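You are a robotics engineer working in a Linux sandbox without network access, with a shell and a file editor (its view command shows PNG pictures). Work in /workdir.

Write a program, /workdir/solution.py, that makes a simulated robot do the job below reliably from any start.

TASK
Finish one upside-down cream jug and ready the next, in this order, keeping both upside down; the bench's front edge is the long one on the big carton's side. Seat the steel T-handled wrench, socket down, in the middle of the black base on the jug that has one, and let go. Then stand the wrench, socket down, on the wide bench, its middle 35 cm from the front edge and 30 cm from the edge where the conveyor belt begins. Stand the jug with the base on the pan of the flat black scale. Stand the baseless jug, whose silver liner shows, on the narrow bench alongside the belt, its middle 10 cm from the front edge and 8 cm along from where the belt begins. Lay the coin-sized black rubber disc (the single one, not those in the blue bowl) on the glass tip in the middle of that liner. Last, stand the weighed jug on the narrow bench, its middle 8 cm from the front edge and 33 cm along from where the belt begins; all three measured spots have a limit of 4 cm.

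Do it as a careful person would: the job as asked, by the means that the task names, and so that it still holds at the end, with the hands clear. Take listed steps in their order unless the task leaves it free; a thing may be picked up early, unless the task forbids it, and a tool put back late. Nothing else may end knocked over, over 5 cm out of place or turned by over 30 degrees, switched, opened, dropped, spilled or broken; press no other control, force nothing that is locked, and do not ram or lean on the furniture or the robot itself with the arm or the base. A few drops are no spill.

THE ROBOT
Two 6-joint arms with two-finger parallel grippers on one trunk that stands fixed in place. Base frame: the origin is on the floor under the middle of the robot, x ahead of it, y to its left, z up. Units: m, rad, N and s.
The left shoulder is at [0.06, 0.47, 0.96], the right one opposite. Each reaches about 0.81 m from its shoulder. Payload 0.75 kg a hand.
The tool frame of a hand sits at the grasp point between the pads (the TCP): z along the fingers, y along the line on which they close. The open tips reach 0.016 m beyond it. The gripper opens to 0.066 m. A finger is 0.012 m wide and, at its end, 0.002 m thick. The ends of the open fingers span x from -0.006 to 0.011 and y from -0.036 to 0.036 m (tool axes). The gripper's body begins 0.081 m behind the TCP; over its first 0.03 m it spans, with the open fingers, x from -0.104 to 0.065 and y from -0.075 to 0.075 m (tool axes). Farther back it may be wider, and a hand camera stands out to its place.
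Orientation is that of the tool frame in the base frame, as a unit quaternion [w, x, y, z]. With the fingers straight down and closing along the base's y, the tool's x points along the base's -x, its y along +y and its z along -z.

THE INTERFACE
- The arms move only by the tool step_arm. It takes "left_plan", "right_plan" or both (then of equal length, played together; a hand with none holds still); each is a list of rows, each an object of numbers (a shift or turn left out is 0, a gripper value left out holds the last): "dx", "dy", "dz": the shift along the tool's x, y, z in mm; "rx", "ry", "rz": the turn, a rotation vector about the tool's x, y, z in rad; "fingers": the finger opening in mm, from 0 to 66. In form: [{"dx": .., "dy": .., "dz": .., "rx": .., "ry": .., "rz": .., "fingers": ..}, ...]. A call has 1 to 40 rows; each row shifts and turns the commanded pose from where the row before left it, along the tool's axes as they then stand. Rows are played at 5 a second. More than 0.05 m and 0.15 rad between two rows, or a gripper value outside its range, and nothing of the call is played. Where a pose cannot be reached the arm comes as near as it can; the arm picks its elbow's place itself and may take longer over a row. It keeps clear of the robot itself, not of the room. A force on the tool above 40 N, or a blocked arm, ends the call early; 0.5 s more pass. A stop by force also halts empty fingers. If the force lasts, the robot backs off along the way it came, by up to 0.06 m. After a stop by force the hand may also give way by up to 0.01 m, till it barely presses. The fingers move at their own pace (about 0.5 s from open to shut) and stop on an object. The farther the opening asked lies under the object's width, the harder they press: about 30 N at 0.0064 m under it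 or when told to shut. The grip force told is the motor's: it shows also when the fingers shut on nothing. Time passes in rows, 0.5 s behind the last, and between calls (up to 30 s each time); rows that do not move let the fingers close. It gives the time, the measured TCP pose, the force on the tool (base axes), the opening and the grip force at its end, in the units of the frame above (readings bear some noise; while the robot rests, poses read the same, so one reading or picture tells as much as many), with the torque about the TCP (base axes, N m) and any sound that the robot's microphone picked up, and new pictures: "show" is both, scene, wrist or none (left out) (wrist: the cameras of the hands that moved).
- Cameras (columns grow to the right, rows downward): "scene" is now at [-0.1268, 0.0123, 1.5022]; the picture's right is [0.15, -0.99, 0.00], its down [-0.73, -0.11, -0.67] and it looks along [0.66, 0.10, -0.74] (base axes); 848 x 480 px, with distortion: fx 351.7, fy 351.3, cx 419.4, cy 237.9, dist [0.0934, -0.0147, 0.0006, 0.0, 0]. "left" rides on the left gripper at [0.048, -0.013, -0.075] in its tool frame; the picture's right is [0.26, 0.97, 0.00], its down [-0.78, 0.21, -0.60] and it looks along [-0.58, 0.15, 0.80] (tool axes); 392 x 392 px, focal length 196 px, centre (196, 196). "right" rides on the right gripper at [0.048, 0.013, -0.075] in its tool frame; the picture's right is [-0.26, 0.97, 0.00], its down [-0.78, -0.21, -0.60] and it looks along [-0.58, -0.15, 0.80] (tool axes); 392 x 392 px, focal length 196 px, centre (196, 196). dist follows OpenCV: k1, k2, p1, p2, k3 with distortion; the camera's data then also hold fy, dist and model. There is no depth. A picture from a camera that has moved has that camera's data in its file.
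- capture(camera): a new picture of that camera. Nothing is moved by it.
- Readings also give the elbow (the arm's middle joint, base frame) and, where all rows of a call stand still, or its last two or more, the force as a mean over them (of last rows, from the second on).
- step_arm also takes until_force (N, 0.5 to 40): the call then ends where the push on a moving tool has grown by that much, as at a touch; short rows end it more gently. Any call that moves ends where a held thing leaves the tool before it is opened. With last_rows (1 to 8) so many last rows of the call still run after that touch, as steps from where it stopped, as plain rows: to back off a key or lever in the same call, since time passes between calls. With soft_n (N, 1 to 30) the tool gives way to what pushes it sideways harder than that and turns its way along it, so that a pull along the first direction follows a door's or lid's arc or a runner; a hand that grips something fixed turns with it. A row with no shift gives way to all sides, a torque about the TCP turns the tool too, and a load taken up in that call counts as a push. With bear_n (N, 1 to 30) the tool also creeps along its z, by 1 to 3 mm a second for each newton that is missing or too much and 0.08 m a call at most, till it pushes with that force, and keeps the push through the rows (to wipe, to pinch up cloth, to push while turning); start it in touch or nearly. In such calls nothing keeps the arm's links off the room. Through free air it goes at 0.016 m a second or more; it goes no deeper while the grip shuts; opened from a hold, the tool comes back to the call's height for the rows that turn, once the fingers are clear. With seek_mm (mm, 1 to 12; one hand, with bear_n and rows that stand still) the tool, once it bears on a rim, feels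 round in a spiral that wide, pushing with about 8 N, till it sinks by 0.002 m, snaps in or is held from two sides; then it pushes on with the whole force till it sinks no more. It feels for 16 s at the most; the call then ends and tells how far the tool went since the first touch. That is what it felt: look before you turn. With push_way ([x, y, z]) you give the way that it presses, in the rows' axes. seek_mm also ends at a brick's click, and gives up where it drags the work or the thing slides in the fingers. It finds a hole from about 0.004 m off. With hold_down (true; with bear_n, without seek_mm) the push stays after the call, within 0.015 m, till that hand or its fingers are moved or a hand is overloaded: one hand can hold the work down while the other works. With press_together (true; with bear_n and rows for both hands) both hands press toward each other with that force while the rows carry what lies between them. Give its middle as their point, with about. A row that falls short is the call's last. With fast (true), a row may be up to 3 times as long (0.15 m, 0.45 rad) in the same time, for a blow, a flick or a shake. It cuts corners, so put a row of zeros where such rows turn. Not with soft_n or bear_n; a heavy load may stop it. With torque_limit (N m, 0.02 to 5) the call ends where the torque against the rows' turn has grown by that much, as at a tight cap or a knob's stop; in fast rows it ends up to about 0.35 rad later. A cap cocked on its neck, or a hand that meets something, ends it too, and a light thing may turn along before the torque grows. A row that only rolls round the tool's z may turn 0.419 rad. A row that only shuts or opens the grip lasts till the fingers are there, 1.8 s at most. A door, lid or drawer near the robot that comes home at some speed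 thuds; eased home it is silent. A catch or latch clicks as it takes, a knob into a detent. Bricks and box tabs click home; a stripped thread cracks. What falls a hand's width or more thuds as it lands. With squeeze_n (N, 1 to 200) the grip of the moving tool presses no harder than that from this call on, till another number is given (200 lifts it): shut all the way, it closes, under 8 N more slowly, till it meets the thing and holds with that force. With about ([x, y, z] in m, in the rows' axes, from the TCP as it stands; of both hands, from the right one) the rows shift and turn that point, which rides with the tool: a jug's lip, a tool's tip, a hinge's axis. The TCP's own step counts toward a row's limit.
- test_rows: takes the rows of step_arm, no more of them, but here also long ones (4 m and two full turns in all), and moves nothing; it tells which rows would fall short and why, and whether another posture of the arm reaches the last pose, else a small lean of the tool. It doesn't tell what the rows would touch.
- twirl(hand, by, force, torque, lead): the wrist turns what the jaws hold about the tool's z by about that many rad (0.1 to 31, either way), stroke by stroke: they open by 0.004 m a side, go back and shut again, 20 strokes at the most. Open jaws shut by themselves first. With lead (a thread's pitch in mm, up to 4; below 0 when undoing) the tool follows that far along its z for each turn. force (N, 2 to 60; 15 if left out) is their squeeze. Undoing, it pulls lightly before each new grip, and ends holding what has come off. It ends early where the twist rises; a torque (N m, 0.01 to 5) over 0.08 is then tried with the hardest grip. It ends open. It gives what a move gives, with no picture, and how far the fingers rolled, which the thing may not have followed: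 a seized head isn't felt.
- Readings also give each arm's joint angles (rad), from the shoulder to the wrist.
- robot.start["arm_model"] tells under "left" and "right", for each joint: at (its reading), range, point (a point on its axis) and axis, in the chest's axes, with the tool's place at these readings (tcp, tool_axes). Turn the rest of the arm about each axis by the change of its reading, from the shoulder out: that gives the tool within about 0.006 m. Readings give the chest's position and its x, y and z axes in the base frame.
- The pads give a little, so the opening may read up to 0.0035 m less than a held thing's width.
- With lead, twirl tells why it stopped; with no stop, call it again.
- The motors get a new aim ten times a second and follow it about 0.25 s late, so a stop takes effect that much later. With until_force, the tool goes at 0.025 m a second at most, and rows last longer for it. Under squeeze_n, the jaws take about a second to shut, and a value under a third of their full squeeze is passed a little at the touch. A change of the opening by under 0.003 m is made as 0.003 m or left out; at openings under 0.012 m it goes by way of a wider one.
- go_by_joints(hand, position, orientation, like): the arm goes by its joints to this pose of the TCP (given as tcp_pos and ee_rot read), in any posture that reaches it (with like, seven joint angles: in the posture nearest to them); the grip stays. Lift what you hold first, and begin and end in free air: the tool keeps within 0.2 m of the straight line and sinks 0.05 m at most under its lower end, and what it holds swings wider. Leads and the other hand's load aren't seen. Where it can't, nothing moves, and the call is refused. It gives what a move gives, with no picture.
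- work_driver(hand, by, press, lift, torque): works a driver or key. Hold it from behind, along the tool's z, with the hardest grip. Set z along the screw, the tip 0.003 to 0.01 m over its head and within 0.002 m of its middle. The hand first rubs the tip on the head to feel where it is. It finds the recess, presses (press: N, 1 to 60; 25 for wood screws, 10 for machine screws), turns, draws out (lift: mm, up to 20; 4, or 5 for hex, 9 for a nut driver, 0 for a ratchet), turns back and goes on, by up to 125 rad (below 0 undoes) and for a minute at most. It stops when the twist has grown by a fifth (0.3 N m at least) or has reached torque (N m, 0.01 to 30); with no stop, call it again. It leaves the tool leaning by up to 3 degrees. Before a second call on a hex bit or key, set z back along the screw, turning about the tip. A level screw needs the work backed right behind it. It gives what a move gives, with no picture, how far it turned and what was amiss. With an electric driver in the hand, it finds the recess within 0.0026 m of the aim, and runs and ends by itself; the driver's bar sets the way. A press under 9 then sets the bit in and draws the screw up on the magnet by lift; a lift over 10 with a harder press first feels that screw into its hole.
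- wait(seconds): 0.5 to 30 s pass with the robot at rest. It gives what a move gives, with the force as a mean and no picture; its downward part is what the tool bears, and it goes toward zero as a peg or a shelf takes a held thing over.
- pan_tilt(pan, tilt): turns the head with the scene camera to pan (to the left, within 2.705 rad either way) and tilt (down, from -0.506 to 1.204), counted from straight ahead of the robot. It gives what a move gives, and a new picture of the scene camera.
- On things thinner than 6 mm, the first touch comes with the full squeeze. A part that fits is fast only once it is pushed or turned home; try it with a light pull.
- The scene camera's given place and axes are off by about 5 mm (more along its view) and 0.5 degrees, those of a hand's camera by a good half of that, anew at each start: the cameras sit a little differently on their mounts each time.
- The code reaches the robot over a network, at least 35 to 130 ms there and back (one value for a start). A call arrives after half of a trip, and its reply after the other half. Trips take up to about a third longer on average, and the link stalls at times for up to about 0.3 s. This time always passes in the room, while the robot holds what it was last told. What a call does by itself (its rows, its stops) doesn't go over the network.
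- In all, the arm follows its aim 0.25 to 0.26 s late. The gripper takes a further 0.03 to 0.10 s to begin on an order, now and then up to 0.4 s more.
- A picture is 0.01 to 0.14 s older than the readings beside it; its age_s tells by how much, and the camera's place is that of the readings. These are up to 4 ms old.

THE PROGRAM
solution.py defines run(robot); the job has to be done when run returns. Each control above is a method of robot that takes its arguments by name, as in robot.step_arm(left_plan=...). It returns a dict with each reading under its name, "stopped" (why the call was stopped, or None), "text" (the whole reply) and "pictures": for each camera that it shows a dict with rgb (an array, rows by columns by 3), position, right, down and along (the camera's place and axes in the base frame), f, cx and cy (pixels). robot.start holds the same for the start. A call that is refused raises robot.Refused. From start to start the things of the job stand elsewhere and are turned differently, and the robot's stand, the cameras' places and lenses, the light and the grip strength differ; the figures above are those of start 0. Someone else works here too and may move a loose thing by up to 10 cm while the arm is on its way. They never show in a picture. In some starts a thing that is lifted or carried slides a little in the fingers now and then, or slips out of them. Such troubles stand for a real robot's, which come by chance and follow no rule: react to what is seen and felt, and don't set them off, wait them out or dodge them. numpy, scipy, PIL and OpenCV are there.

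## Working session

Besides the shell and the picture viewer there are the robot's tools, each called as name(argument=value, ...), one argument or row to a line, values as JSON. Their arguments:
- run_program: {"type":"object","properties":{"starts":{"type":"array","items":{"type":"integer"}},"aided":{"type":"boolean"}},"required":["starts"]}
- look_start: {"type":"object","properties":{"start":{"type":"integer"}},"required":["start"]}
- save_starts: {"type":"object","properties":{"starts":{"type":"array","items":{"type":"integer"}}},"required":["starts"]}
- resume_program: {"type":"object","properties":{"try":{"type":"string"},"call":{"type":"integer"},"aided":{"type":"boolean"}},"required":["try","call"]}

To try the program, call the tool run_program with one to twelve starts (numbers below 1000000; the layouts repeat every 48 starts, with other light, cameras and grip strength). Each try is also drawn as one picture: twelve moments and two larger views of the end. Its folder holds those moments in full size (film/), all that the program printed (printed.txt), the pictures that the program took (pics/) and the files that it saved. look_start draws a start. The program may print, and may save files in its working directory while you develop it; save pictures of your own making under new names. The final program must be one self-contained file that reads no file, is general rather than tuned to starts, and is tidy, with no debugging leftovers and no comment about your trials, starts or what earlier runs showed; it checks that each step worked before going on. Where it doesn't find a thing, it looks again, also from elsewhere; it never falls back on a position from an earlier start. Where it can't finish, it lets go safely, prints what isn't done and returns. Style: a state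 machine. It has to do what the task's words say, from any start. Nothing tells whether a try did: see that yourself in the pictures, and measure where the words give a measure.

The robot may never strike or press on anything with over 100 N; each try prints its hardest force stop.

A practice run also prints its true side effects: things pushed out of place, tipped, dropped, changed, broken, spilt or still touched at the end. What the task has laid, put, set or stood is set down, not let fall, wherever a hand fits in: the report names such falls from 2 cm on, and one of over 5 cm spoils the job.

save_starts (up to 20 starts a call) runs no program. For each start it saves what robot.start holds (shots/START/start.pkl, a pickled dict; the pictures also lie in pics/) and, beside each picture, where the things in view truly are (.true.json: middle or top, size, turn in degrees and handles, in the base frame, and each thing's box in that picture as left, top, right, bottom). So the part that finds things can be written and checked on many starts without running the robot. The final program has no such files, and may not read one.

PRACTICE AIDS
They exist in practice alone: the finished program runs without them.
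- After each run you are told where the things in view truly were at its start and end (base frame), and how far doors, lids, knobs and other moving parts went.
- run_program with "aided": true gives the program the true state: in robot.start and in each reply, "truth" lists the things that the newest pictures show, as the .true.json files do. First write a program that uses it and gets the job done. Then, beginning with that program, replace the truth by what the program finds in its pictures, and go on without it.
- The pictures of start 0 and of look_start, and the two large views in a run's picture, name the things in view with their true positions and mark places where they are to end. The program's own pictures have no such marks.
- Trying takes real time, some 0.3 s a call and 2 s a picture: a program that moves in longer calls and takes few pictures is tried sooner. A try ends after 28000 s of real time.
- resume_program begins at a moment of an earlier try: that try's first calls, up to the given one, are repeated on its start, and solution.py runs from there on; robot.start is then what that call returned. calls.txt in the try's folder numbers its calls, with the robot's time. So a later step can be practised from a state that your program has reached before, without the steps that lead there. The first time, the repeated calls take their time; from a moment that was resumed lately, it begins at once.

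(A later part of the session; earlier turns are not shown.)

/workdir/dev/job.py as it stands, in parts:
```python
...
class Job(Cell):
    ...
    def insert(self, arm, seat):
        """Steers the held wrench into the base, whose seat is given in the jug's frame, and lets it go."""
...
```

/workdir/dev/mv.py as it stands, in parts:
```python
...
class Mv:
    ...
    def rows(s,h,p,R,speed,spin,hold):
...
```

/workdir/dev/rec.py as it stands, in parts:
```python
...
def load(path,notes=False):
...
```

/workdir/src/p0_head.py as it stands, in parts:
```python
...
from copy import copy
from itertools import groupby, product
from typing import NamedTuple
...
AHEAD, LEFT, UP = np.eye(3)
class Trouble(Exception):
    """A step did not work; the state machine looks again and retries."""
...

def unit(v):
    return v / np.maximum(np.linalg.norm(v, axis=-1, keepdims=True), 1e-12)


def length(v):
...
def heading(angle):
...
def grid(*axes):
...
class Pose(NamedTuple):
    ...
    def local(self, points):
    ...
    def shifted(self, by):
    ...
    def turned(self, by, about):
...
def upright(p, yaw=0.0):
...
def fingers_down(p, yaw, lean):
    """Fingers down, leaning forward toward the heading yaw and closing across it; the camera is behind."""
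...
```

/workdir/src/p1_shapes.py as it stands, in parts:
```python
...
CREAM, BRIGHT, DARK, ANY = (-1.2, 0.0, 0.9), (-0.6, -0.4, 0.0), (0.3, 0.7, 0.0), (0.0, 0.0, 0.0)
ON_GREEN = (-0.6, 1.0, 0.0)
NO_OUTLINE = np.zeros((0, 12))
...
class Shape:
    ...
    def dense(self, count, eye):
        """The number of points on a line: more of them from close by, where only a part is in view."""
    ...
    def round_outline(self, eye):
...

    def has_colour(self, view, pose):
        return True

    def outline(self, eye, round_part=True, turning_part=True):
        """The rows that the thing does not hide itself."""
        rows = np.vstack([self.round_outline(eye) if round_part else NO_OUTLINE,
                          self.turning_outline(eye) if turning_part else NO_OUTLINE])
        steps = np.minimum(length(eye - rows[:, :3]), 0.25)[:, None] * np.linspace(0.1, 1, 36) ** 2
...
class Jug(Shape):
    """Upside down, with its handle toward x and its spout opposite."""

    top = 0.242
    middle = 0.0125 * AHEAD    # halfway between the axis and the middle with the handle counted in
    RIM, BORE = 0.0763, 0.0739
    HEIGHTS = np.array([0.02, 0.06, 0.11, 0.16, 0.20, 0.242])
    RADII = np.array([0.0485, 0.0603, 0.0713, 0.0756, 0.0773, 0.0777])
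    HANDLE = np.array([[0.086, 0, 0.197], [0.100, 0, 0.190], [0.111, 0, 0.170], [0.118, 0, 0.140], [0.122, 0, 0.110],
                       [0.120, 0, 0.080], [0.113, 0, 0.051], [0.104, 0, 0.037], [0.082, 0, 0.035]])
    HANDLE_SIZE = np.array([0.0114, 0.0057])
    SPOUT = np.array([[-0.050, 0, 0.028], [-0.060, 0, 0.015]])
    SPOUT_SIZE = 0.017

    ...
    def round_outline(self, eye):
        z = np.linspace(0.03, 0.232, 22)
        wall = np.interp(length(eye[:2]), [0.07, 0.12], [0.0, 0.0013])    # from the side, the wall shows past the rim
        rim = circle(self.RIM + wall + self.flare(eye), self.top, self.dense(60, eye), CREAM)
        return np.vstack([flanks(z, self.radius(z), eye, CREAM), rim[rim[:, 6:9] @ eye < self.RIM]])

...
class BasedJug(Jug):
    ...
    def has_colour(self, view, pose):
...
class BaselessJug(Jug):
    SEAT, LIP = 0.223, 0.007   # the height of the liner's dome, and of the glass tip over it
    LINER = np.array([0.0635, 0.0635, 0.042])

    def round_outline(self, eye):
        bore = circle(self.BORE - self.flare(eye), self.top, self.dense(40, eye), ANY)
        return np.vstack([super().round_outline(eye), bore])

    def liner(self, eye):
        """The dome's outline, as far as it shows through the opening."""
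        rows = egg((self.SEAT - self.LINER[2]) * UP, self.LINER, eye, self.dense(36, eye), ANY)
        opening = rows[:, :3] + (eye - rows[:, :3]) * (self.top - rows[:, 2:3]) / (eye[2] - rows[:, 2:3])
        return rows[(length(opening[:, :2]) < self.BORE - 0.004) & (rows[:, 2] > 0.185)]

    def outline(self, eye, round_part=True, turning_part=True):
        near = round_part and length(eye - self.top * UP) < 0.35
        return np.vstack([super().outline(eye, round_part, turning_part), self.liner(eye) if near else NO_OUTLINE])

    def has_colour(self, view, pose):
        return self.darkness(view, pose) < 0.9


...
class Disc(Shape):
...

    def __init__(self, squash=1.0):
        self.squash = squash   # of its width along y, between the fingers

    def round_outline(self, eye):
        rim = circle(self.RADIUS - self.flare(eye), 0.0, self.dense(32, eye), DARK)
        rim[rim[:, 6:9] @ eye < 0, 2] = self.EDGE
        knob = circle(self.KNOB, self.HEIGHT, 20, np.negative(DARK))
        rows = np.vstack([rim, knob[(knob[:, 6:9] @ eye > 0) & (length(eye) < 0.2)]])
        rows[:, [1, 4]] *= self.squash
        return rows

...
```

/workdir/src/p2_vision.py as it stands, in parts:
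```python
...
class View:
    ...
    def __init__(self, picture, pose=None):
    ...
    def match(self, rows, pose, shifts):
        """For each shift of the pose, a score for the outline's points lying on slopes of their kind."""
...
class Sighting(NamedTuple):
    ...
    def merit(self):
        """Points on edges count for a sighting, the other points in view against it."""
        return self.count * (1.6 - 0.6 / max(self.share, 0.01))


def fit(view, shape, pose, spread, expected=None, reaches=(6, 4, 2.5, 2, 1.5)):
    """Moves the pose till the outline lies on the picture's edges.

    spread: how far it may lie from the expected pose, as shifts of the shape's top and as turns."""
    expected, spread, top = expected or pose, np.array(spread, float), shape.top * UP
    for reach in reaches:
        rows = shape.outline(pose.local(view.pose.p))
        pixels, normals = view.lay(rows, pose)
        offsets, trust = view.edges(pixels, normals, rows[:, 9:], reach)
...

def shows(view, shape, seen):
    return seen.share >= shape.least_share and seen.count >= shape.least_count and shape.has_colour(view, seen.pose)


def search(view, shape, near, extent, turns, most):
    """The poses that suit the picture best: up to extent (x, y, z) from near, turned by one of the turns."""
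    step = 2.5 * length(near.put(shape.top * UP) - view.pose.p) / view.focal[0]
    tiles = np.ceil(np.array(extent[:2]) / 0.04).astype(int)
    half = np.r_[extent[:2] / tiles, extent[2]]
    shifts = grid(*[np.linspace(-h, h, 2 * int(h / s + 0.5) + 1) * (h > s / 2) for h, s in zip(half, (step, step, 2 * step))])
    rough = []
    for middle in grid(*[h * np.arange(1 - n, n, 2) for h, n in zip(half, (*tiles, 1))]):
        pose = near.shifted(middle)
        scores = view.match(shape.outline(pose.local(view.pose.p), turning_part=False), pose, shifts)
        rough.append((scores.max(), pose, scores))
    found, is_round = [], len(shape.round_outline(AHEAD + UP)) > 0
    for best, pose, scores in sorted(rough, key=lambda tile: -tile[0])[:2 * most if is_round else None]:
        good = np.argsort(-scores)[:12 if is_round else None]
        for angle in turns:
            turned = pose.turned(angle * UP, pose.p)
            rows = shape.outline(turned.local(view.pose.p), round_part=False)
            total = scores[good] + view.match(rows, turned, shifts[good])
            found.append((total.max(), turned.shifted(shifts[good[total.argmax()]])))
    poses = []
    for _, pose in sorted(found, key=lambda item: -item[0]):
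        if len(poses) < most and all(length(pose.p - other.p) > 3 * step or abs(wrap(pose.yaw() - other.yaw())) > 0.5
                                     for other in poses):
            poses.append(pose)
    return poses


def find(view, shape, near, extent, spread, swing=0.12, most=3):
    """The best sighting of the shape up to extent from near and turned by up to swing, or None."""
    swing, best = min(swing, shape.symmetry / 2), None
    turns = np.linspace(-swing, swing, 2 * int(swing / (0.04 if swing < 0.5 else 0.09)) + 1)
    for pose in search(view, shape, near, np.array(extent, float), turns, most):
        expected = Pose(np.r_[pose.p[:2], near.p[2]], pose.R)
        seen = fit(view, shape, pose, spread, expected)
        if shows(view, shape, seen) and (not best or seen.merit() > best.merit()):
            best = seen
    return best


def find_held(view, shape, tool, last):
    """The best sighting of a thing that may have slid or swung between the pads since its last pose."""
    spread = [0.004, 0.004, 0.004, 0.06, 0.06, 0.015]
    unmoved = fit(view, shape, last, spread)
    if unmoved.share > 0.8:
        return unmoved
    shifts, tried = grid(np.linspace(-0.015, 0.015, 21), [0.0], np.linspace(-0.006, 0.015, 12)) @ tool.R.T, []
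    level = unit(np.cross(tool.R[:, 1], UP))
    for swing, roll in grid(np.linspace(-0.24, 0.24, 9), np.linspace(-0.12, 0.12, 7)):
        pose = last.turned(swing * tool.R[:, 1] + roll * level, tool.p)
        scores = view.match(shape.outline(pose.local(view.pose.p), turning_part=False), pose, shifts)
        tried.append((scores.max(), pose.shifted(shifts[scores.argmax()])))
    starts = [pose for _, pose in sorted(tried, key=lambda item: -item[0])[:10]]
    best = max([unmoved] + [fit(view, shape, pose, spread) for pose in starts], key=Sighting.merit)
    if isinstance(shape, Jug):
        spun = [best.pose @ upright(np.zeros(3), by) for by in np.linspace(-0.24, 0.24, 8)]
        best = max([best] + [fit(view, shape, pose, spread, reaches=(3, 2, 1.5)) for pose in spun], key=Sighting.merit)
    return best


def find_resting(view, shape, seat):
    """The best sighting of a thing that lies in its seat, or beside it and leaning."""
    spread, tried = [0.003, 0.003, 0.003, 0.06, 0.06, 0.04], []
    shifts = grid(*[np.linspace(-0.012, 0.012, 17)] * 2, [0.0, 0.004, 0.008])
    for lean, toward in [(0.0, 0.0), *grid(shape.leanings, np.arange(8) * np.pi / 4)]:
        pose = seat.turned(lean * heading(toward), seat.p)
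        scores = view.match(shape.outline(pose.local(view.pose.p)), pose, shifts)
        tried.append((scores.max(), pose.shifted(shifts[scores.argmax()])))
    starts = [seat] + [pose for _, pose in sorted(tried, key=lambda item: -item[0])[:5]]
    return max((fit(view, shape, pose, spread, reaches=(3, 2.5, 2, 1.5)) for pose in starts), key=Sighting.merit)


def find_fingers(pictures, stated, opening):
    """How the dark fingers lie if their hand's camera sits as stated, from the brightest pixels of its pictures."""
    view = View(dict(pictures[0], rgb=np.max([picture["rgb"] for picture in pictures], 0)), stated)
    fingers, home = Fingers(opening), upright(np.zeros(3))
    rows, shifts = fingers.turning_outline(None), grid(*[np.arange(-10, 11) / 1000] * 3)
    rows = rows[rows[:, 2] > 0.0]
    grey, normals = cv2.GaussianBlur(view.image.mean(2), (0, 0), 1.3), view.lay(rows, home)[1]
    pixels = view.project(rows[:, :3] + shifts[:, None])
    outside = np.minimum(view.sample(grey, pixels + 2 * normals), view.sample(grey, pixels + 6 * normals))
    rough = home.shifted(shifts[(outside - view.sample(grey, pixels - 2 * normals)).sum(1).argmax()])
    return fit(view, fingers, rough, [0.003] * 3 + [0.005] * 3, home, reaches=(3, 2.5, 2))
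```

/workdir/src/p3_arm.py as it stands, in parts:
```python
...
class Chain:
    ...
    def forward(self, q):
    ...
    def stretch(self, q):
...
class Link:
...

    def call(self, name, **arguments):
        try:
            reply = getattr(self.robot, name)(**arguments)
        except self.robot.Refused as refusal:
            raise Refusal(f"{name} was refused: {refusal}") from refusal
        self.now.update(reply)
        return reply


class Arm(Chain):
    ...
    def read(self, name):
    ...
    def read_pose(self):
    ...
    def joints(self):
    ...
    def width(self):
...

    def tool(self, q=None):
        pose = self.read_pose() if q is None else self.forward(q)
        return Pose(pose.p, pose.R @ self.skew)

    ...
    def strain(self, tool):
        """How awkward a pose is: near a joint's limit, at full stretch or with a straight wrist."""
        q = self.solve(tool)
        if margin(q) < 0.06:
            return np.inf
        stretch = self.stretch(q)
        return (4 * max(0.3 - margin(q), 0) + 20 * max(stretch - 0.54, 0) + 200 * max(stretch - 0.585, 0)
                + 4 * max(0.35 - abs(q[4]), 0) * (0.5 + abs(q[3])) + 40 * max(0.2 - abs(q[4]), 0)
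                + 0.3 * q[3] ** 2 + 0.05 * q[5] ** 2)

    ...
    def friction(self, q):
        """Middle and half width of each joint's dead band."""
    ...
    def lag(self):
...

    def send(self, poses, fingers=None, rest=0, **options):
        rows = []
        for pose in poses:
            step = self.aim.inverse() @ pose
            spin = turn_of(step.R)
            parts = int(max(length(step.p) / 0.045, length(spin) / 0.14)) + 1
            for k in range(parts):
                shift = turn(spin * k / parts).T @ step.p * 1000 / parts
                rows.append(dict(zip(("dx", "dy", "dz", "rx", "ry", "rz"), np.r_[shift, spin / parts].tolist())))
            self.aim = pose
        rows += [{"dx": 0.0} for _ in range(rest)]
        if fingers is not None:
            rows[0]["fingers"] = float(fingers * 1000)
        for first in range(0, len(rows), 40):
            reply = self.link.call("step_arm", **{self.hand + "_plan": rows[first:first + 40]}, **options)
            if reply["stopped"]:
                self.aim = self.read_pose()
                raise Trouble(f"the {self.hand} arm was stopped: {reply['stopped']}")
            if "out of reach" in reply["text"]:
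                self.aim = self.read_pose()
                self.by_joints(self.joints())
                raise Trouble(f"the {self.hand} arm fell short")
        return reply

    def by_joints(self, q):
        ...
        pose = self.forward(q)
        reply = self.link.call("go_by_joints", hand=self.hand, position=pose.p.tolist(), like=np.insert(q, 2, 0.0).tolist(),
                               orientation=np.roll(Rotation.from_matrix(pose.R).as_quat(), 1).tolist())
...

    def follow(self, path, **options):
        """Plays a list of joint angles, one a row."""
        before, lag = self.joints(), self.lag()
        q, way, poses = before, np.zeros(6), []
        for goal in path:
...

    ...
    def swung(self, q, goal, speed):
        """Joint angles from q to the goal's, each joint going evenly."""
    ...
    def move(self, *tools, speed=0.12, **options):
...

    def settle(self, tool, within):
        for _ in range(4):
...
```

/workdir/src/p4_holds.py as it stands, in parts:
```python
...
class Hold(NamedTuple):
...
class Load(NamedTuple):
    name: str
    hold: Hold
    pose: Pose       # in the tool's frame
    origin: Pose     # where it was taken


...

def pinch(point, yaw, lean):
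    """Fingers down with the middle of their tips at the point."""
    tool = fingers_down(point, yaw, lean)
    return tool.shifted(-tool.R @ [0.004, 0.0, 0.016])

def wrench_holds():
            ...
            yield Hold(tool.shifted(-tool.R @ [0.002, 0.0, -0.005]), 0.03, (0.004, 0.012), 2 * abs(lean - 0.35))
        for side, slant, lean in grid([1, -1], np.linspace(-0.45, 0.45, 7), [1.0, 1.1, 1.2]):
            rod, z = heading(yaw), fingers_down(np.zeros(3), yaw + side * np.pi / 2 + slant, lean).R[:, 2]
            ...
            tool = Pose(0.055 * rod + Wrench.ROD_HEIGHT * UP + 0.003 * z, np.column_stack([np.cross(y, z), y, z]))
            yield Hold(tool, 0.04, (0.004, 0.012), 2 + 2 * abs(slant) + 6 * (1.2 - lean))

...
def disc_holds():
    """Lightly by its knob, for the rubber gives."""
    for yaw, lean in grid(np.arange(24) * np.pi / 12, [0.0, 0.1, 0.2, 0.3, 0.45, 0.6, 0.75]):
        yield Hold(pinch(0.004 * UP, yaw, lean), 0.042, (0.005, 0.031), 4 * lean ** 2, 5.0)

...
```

```bash
cd /workdir && cp -r src src_bak_0340 && python3 - <<'EOF'
import re
def sub(f,a,b,n=1):
    s=open(f).read(); assert s.count(a)>=1,(f,a); open(f,'w').write(s.replace(a,b) if n==0 else s.replace(a,b,n))
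f='src/p0_head.py'
sub(f,'from itertools import groupby, product','from itertools import combinations, groupby, product')
sub(f,'''def unit(v):''','''class Overload(Trouble):
    """A move was stopped by force."""


def unit(v):''')
f='src/p1_shapes.py'
sub(f,'ON_GREEN = (-0.6, 1.0, 0.0)','ON_GREEN, LIT_CREAM = (-0.6, 1.0, 0.0), (-1.1, 0.0, 0.3)')
sub(f,'self.top, self.dense(60, eye), CREAM)','self.top, self.dense(60, eye), LIT_CREAM)')
sub(f,'RIM, BORE = 0.0763, 0.0739','RIM, BORE = 0.0762, 0.074')
sub(f,'LINER = np.array([0.0635, 0.0635, 0.042])','LINER = np.array([0.0633, 0.0633, 0.0445])')
sub(f,'self.top, self.dense(40, eye), ANY)\n        return np.vstack([super().round_outline(eye), bore])','self.top, self.dense(40, eye), DARK)\n        return np.vstack([super().round_outline(eye), bore])')
sub(f,'''    def has_colour(self, view, pose):
        return True
''','''    def has_colour(self, view, pose):
        return True

    def gripped(self, width, across):
        """Its shape between fingers that close along across."""
        return self
''')
sub(f,'''    def __init__(self, squash=1.0):
        self.squash = squash   # of its width along y, between the fingers
''','''    def __init__(self, squash=np.eye(3)):
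        self.squash = squash

    def gripped(self, width, across):
        return Disc(np.eye(3) - max(1 - (width + 0.0005) / (2 * self.RADIUS), 0) * np.outer(across, across))
''')
sub(f,'''        rows[:, [1, 4]] *= self.squash
''','''        rows[:, :3], rows[:, 3:6] = rows[:, :3] @ self.squash, rows[:, 3:6] @ self.squash
''')
f='src/p2_vision.py'
sub(f,'''def shows(view, shape, seen):
    return seen.share >= shape.least_share and seen.count >= shape.least_count and shape.has_colour(view, seen.pose)


''','')
sub(f,'''        if shows(view, shape, seen) and (not best or seen.merit() > best.merit()):
            best = seen
''','''        if (seen.share >= shape.least_share and seen.count >= shape.least_count
                and (extent[0] < 0.02 or shape.has_colour(view, seen.pose)) and (not best or seen.merit() > best.merit())):
            best = seen
''')
s=open(f).read()
a=s.index('def find_held'); b=s.index('def find_fingers')
s=s[:a]+'''def find_held(view, shape, tool, last):
    """The best sighting of a thing that may have slid or swung between the pads since its last pose."""
    spread = [0.0015 if isinstance(shape, Disc) else 0.004] * 3 + [0.06, 0.06, 0.015]
    unmoved, best = fit(view, shape, last, [1e-6] * 6, reaches=(1.5,)), fit(view, shape, last, spread)
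    if best.share < 0.8:
        shifts = grid(np.linspace(-0.015, 0.015, 21), [-0.002, 0, 0.002], np.linspace(-0.006, 0.015, 12)) @ tool.R.T
        level, tried = unit(np.cross(tool.R[:, 1], UP)), []
        for swing, roll in grid(np.linspace(-0.24, 0.24, 9), np.linspace(-0.12, 0.12, 5)):
            pose = last.turned(swing * tool.R[:, 1] + roll * level, tool.p)
            scores = view.match(shape.outline(pose.local(view.pose.p), turning_part=False), pose, shifts)
            tried.append((scores.max(), pose.shifted(shifts[scores.argmax()])))
        best = best.or_better(*[fit(view, shape, pose, spread) for pose in leading(tried, 10)])
        if isinstance(shape, Jug):
            spun = [best.pose @ upright(np.zeros(3), by) for by in np.linspace(-0.24, 0.24, 8)]
            best = best.or_better(*[fit(view, shape, pose, spread, reaches=(3, 2, 1.5)) for pose in spun])
    return unmoved.or_better(best)


def find_resting(view, shape, seat):
    """The best sighting of a thing that lies in its seat, or beside it and leaning."""
    spread, reaches = [0.003, 0.003, 0.003, 0.06, 0.06, 0.04], (3, 2.5, 2, 1.5)
    best = fit(view, shape, seat, spread, reaches=reaches)
    for extent in (0.012, 0.026):
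        if best.share > (0.88 if extent < 0.02 else 0.7):
            break
        shifts, tried = grid(*[np.arange(-extent, extent + 0.001, 0.0015)] * 2, [0.0, 0.004, 0.008]), []
        for lean, toward in [(0.0, 0.0), *grid(shape.leanings, np.arange(8) * np.pi / 4)]:
            pose = seat.turned(lean * heading(toward), seat.p)
            scores = view.match(shape.outline(pose.local(view.pose.p)), pose, shifts)
            tried.append((scores.max(), pose.shifted(shifts[scores.argmax()])))
        best = best.or_better(*[fit(view, shape, pose, spread, reaches=reaches) for pose in leading(tried, 5)])
    return best


'''+s[b:]
s=s.replace('''        return self.count * (1.6 - 0.6 / max(self.share, 0.01))
''','''        return self.count * (1.6 - 0.6 / max(self.share, 0.01))

    def or_better(self, *others):
        """This sighting, unless one of the others is clearly better."""
        best = max(others, key=Sighting.merit)
        return best if best.merit() > self.merit() + max(0.08 * self.merit(), 2) else self


def leading(scored, count):
    return [item for _, item in sorted(scored, key=lambda pair: -pair[0])[:count]]
''')
s=s.replace('for _, pose in sorted(found, key=lambda item: -item[0]):','for pose in leading(found, None):')
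open(f,'w').write(s)

f='src/p3_arm.py'
sub(f,'''20 * max(stretch - 0.54, 0) + 200 * max(stretch - 0.585, 0)''','''30 * max(stretch - 0.52, 0) + 200 * max(stretch - 0.58, 0)''')
sub(f,'''    def tool(self, q=None):''','''    def holds(self):
        return bool(self.load) and self.width() > 0.4 * self.load.width

    def tool(self, q=None):''')
sub(f,'''            reply = self.link.call("step_arm", **{self.hand + "_plan": rows[first:first + 40]}, **options)
            if reply["stopped"]:
                self.aim = self.read_pose()
                raise Trouble(f"the {self.hand} arm was stopped: {reply['stopped']}")
''','''            reply = self.call("step_arm", **{self.hand + "_plan": rows[first:first + 40]}, **options)
''')
sub(f,'''    def send(self, poses''','''    def call(self, name, **arguments):
        reply = self.link.call(name, **arguments)
        if reply["stopped"]:
            self.aim = self.read_pose()
            kind = Overload if "force" in reply["stopped"] else Trouble
            raise kind(f"the {self.hand} arm was stopped: {reply['stopped']}")
        return reply

    def send(self, poses''')
s=open(f).read()
a=s.index('        reply = self.link.call("go_by_joints"'); b=s.index('        before, lag = self.joints(), self.lag()')
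s=s[:a]+'''        self.call("go_by_joints", hand=self.hand, position=pose.p.tolist(), like=np.insert(q, 2, 0.0).tolist(),
                  orientation=np.roll(Rotation.from_matrix(pose.R).as_quat(), 1).tolist())
        self.aim = pose

    def relax(self):
        """Puts the command in the middle of the dead bands, so that the arm stays put when the fingers move."""
        q = self.joints()
        self.send([self.forward(q - self.friction(q)[0])])

    def follow(self, path, **options):
        """Plays a path and resumes it after a stop near full stretch, where friction passes for a push."""
        for _ in range(3):
            try:
                return self.play(path, **options)
            except Overload:
                q = self.joints()
                if self.stretch(q) < 0.52 or (self.load and not self.holds()):
                    raise
                path = path[np.argmin(length(np.array(path) - q)):]
                path = self.swung(q, path[0], 0.08) + path[1:]
        return self.play(path, **options)

    def play(self, path, **options):
        """Plays a list of joint angles, one a row."""
'''+s[b:]
s=s.replace('''    def settle(self, tool, within):''','''    def hoist(self, height):
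        """Raises the tool; near full stretch by the shoulder alone, which spares the elbow."""
        q, tool = self.joints(), self.tool()
        if self.stretch(q) < 0.53:
            self.move(tool.shifted(height * UP), speed=0.05)
        else:
            self.follow(self.swung(q, q - np.eye(6)[1] * height / length((tool.p - self.shoulder)[:2]), 0.04))

    def settle(self, tool, within):''')
open(f,'w').write(s)

f='src/p4_holds.py'
sub(f,'''    hold: Hold
    pose: Pose       # in the tool's frame
    origin: Pose     # where it was taken
''','''    shape: Shape
    hold: Hold
    pose: Pose       # in the tool's frame
    origin: Pose     # where it was taken
    width: float     # of the fingers on it
    sag: np.ndarray  # of the arm without it
''')
sub(f,'''def pinch(point, yaw, lean):
    """Fingers down with the middle of their tips at the point."""
    tool = fingers_down(point, yaw, lean)
    return tool.shifted(-tool.R @ [0.004, 0.0, 0.016])''','''def pinch(point, yaw, lean, x=0.004):
    """Fingers down with their tips at the point: the tips' middle, or the place x on them."""
    tool = fingers_down(point, yaw, lean)
    return tool.shifted(-tool.R @ [x, 0.0, 0.016])''')
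sub(f,'[1.0, 1.1, 1.2]):','[1.0, 1.1, 1.2, 1.3]):')
sub(f,'6 * (1.2 - lean))','6 * abs(1.2 - lean))')
sub(f,'''    """Lightly by its knob, for the rubber gives."""
    for yaw, lean in grid(np.arange(24) * np.pi / 12, [0.0, 0.1, 0.2, 0.3, 0.45, 0.6, 0.75]):
        yield Hold(pinch(0.004 * UP, yaw, lean), 0.042, (0.005, 0.031), 4 * lean ** 2, 5.0)''','''    """Lightly across its rim, for the rubber gives, with the tips' lower corners beside its middle."""
    for yaw, lean in grid(np.arange(24) * np.pi / 12, [0.1, 0.2, 0.3, 0.45, 0.6]):
        yield Hold(pinch(np.zeros(3), yaw, lean, 0.008), 0.042, (0.019, 0.031), 12 * (lean - 0.22) ** 2, 5.0)''')
EOF
grep -h "stopped" runs/019*/out.txt runs/01[2-8]*/out.txt | sed 's/[0-9.]\+/N/g' | sort | uniq -c | cut -c1-330; grep -h "slipped" runs/*/out.txt | sort | uniq -c; grep -h " take w" runs/019*/out.txt | cut -c1-60
```

```text
      1 Trouble while putting back: the left arm was stopped: stopped in row N (left hand): the force on the tool passed its limit at N N (the readings are from after the stop); the commanded pose is now the measured oneN
      2 Trouble while putting back: the right arm was stopped: stopped in row N (right hand): the force on the tool passed its limit at N N (the readings are from after the stop); the commanded pose is now the measured oneN
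      3 Trouble while seating the wrench in the base: the right arm was stopped: stopped in row N (right hand): the held thing left the tool; the commanded pose is now the measured oneN
      1 Trouble while standing the jug with the base on the scale: the right arm was stopped: stopped in row N (right hand): the held thing left the tool; the commanded pose is now the measured oneN
      1 Trouble while standing the weighed jug on the narrow bench: the right arm was stopped: stopped in row N (right hand): the held thing left the tool; the commanded pose is now the measured oneN
      1 Trouble while standing the wrench on the wide bench: the left arm was stopped: stopped in row N (left hand): the force on the tool passed its limit at N N (the readings are from after the stop); the commanded pose is now the measured oneN
  #11-20 take w 7.4 off [-3.9 14.5  5.1] skew [-1.1  1.   0.
  #49-57 take w 7.0 off [-16.7  18.1   9.3] skew [1.  1.8 0.
  #79-87 take w 7.4 off [-22.8  13.4  14.3] skew [ 3.6  3.7 
  #113-121 take w 7.4 off [-13.2  14.9   6.4] skew [ 1.6  1.
  #142-150 take w 7.4 off [-25.1  16.9  15.5] skew [0.8 3.4 
  #174-182 take w 7.0 off [-24.4  15.5  15.6] skew [ 1.7  3.
  #206-214 take w 7.4 off [-13.5  15.7   6.3] skew [ 1.4  1.
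  #236-244 take w 7.0 off [-25.7  16.7  15.3] skew [1.  3.6 
  #269-278 take w 7.0 off [-25.   17.4  15. ] skew [0.5 3.2 
  #303-314 take w 7.0 off [-25.   26.5   7.9] skew [-6.2  0.
  #11-19 take w 7.8 off [-4.3  1.   3.2] skew [ 2.  -1.4 -0.
  #45-54 take w 4.5 off [ 6.3 -1.5 -6.7] skew [1.1 0.6 1.7] 
  #77-85 take w 23.4 off [-11.3  -4.3   0.1] skew [ 0.7 -2.6
  #95-103 take w 23.2 off [-11.1  -1.4   4.4] skew [ 1.9 -1.
  #124-132 take w 3.5 off [-5.8  4.6  3.3] skew [ 0.3 -2.4  
  #155-168 take w 23.2 off [-1.7 -1.7 -1.8] skew [ 1.9 -1.5 
  #11-20 take w 6.2 off [ 4.1 -6.8 -4.8] skew [-3.4  0.1  1.
  #47-55 take w 7.2 off [ -4.8 -13.3  -9.5] skew [ 2.9  1.7 
  #11-19 take w 7.2 off [ 2.5 13.9  4.2] skew [-2.2  0.6  0.
  #69-80 take w 6.9 off [ 9.2  9.8 -1.4] skew [0.3 2.2 4.5] 
  #106-114 take w 22.8 off [-2.1 14.2  6.5] skew [-1.4  2.5 
  #135-143 take w 3.9 off [2.6 6.5 6.8] skew [-1.7 -1.3  5.2
  #166-177 take w 24.3 off [ 4.8  8.4 -3.8] skew [-1.4  2.5 
```

```bash
cd /workdir && cat > /tmp/w.py <<'EOF'
import sys,glob; sys.path.insert(0,'/workdir/dev')
import rec,numpy as np,subprocess
for d in subprocess.getoutput("grep -l 'held thing left' runs/*/out.txt").split():
    L=rec.load(d[:-8])
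    for i,(n,k,r) in enumerate(L):
        if r.get('stopped') and 'held thing' in r['stopped']:
            h='right' if 'right' in r['stopped'] else 'left'
            print(d,i,[(L[j][2][h+'_gripper_width'],L[j][2][h+'_grip_force'],L[j][2]['clock']) for j in (i-1,i,i+1)])
EOF
./py /tmp/w.py
```

```text
runs/017_start1/out.txt 24 [(0.0099, 27.2, 47.4), (0.0, 21.3, 49.8), (0.0438, 0.0, 51.8)]
runs/017_start1/out.txt 37 [(0.0101, 26.8, 72.5), (0.0, 21.5, 74.7), (0.0434, 0.1, 76.7)]
runs/017_start1/out.txt 50 [(0.0106, 27.1, 101.8), (0.0, 21.2, 103.9), (0.0442, 0.0, 106.1)]
runs/017_start1/out.txt 254 [(0.0224, 27.0, 488.8), (0.0, 20.5, 490.9), (0.0437, 0.0, 492.9)]
runs/019_start1/out.txt 89 [(0.0232, 26.7, 190.8), (0.0, 20.4, 193.5), (0.0442, 0.1, 195.7)]
```

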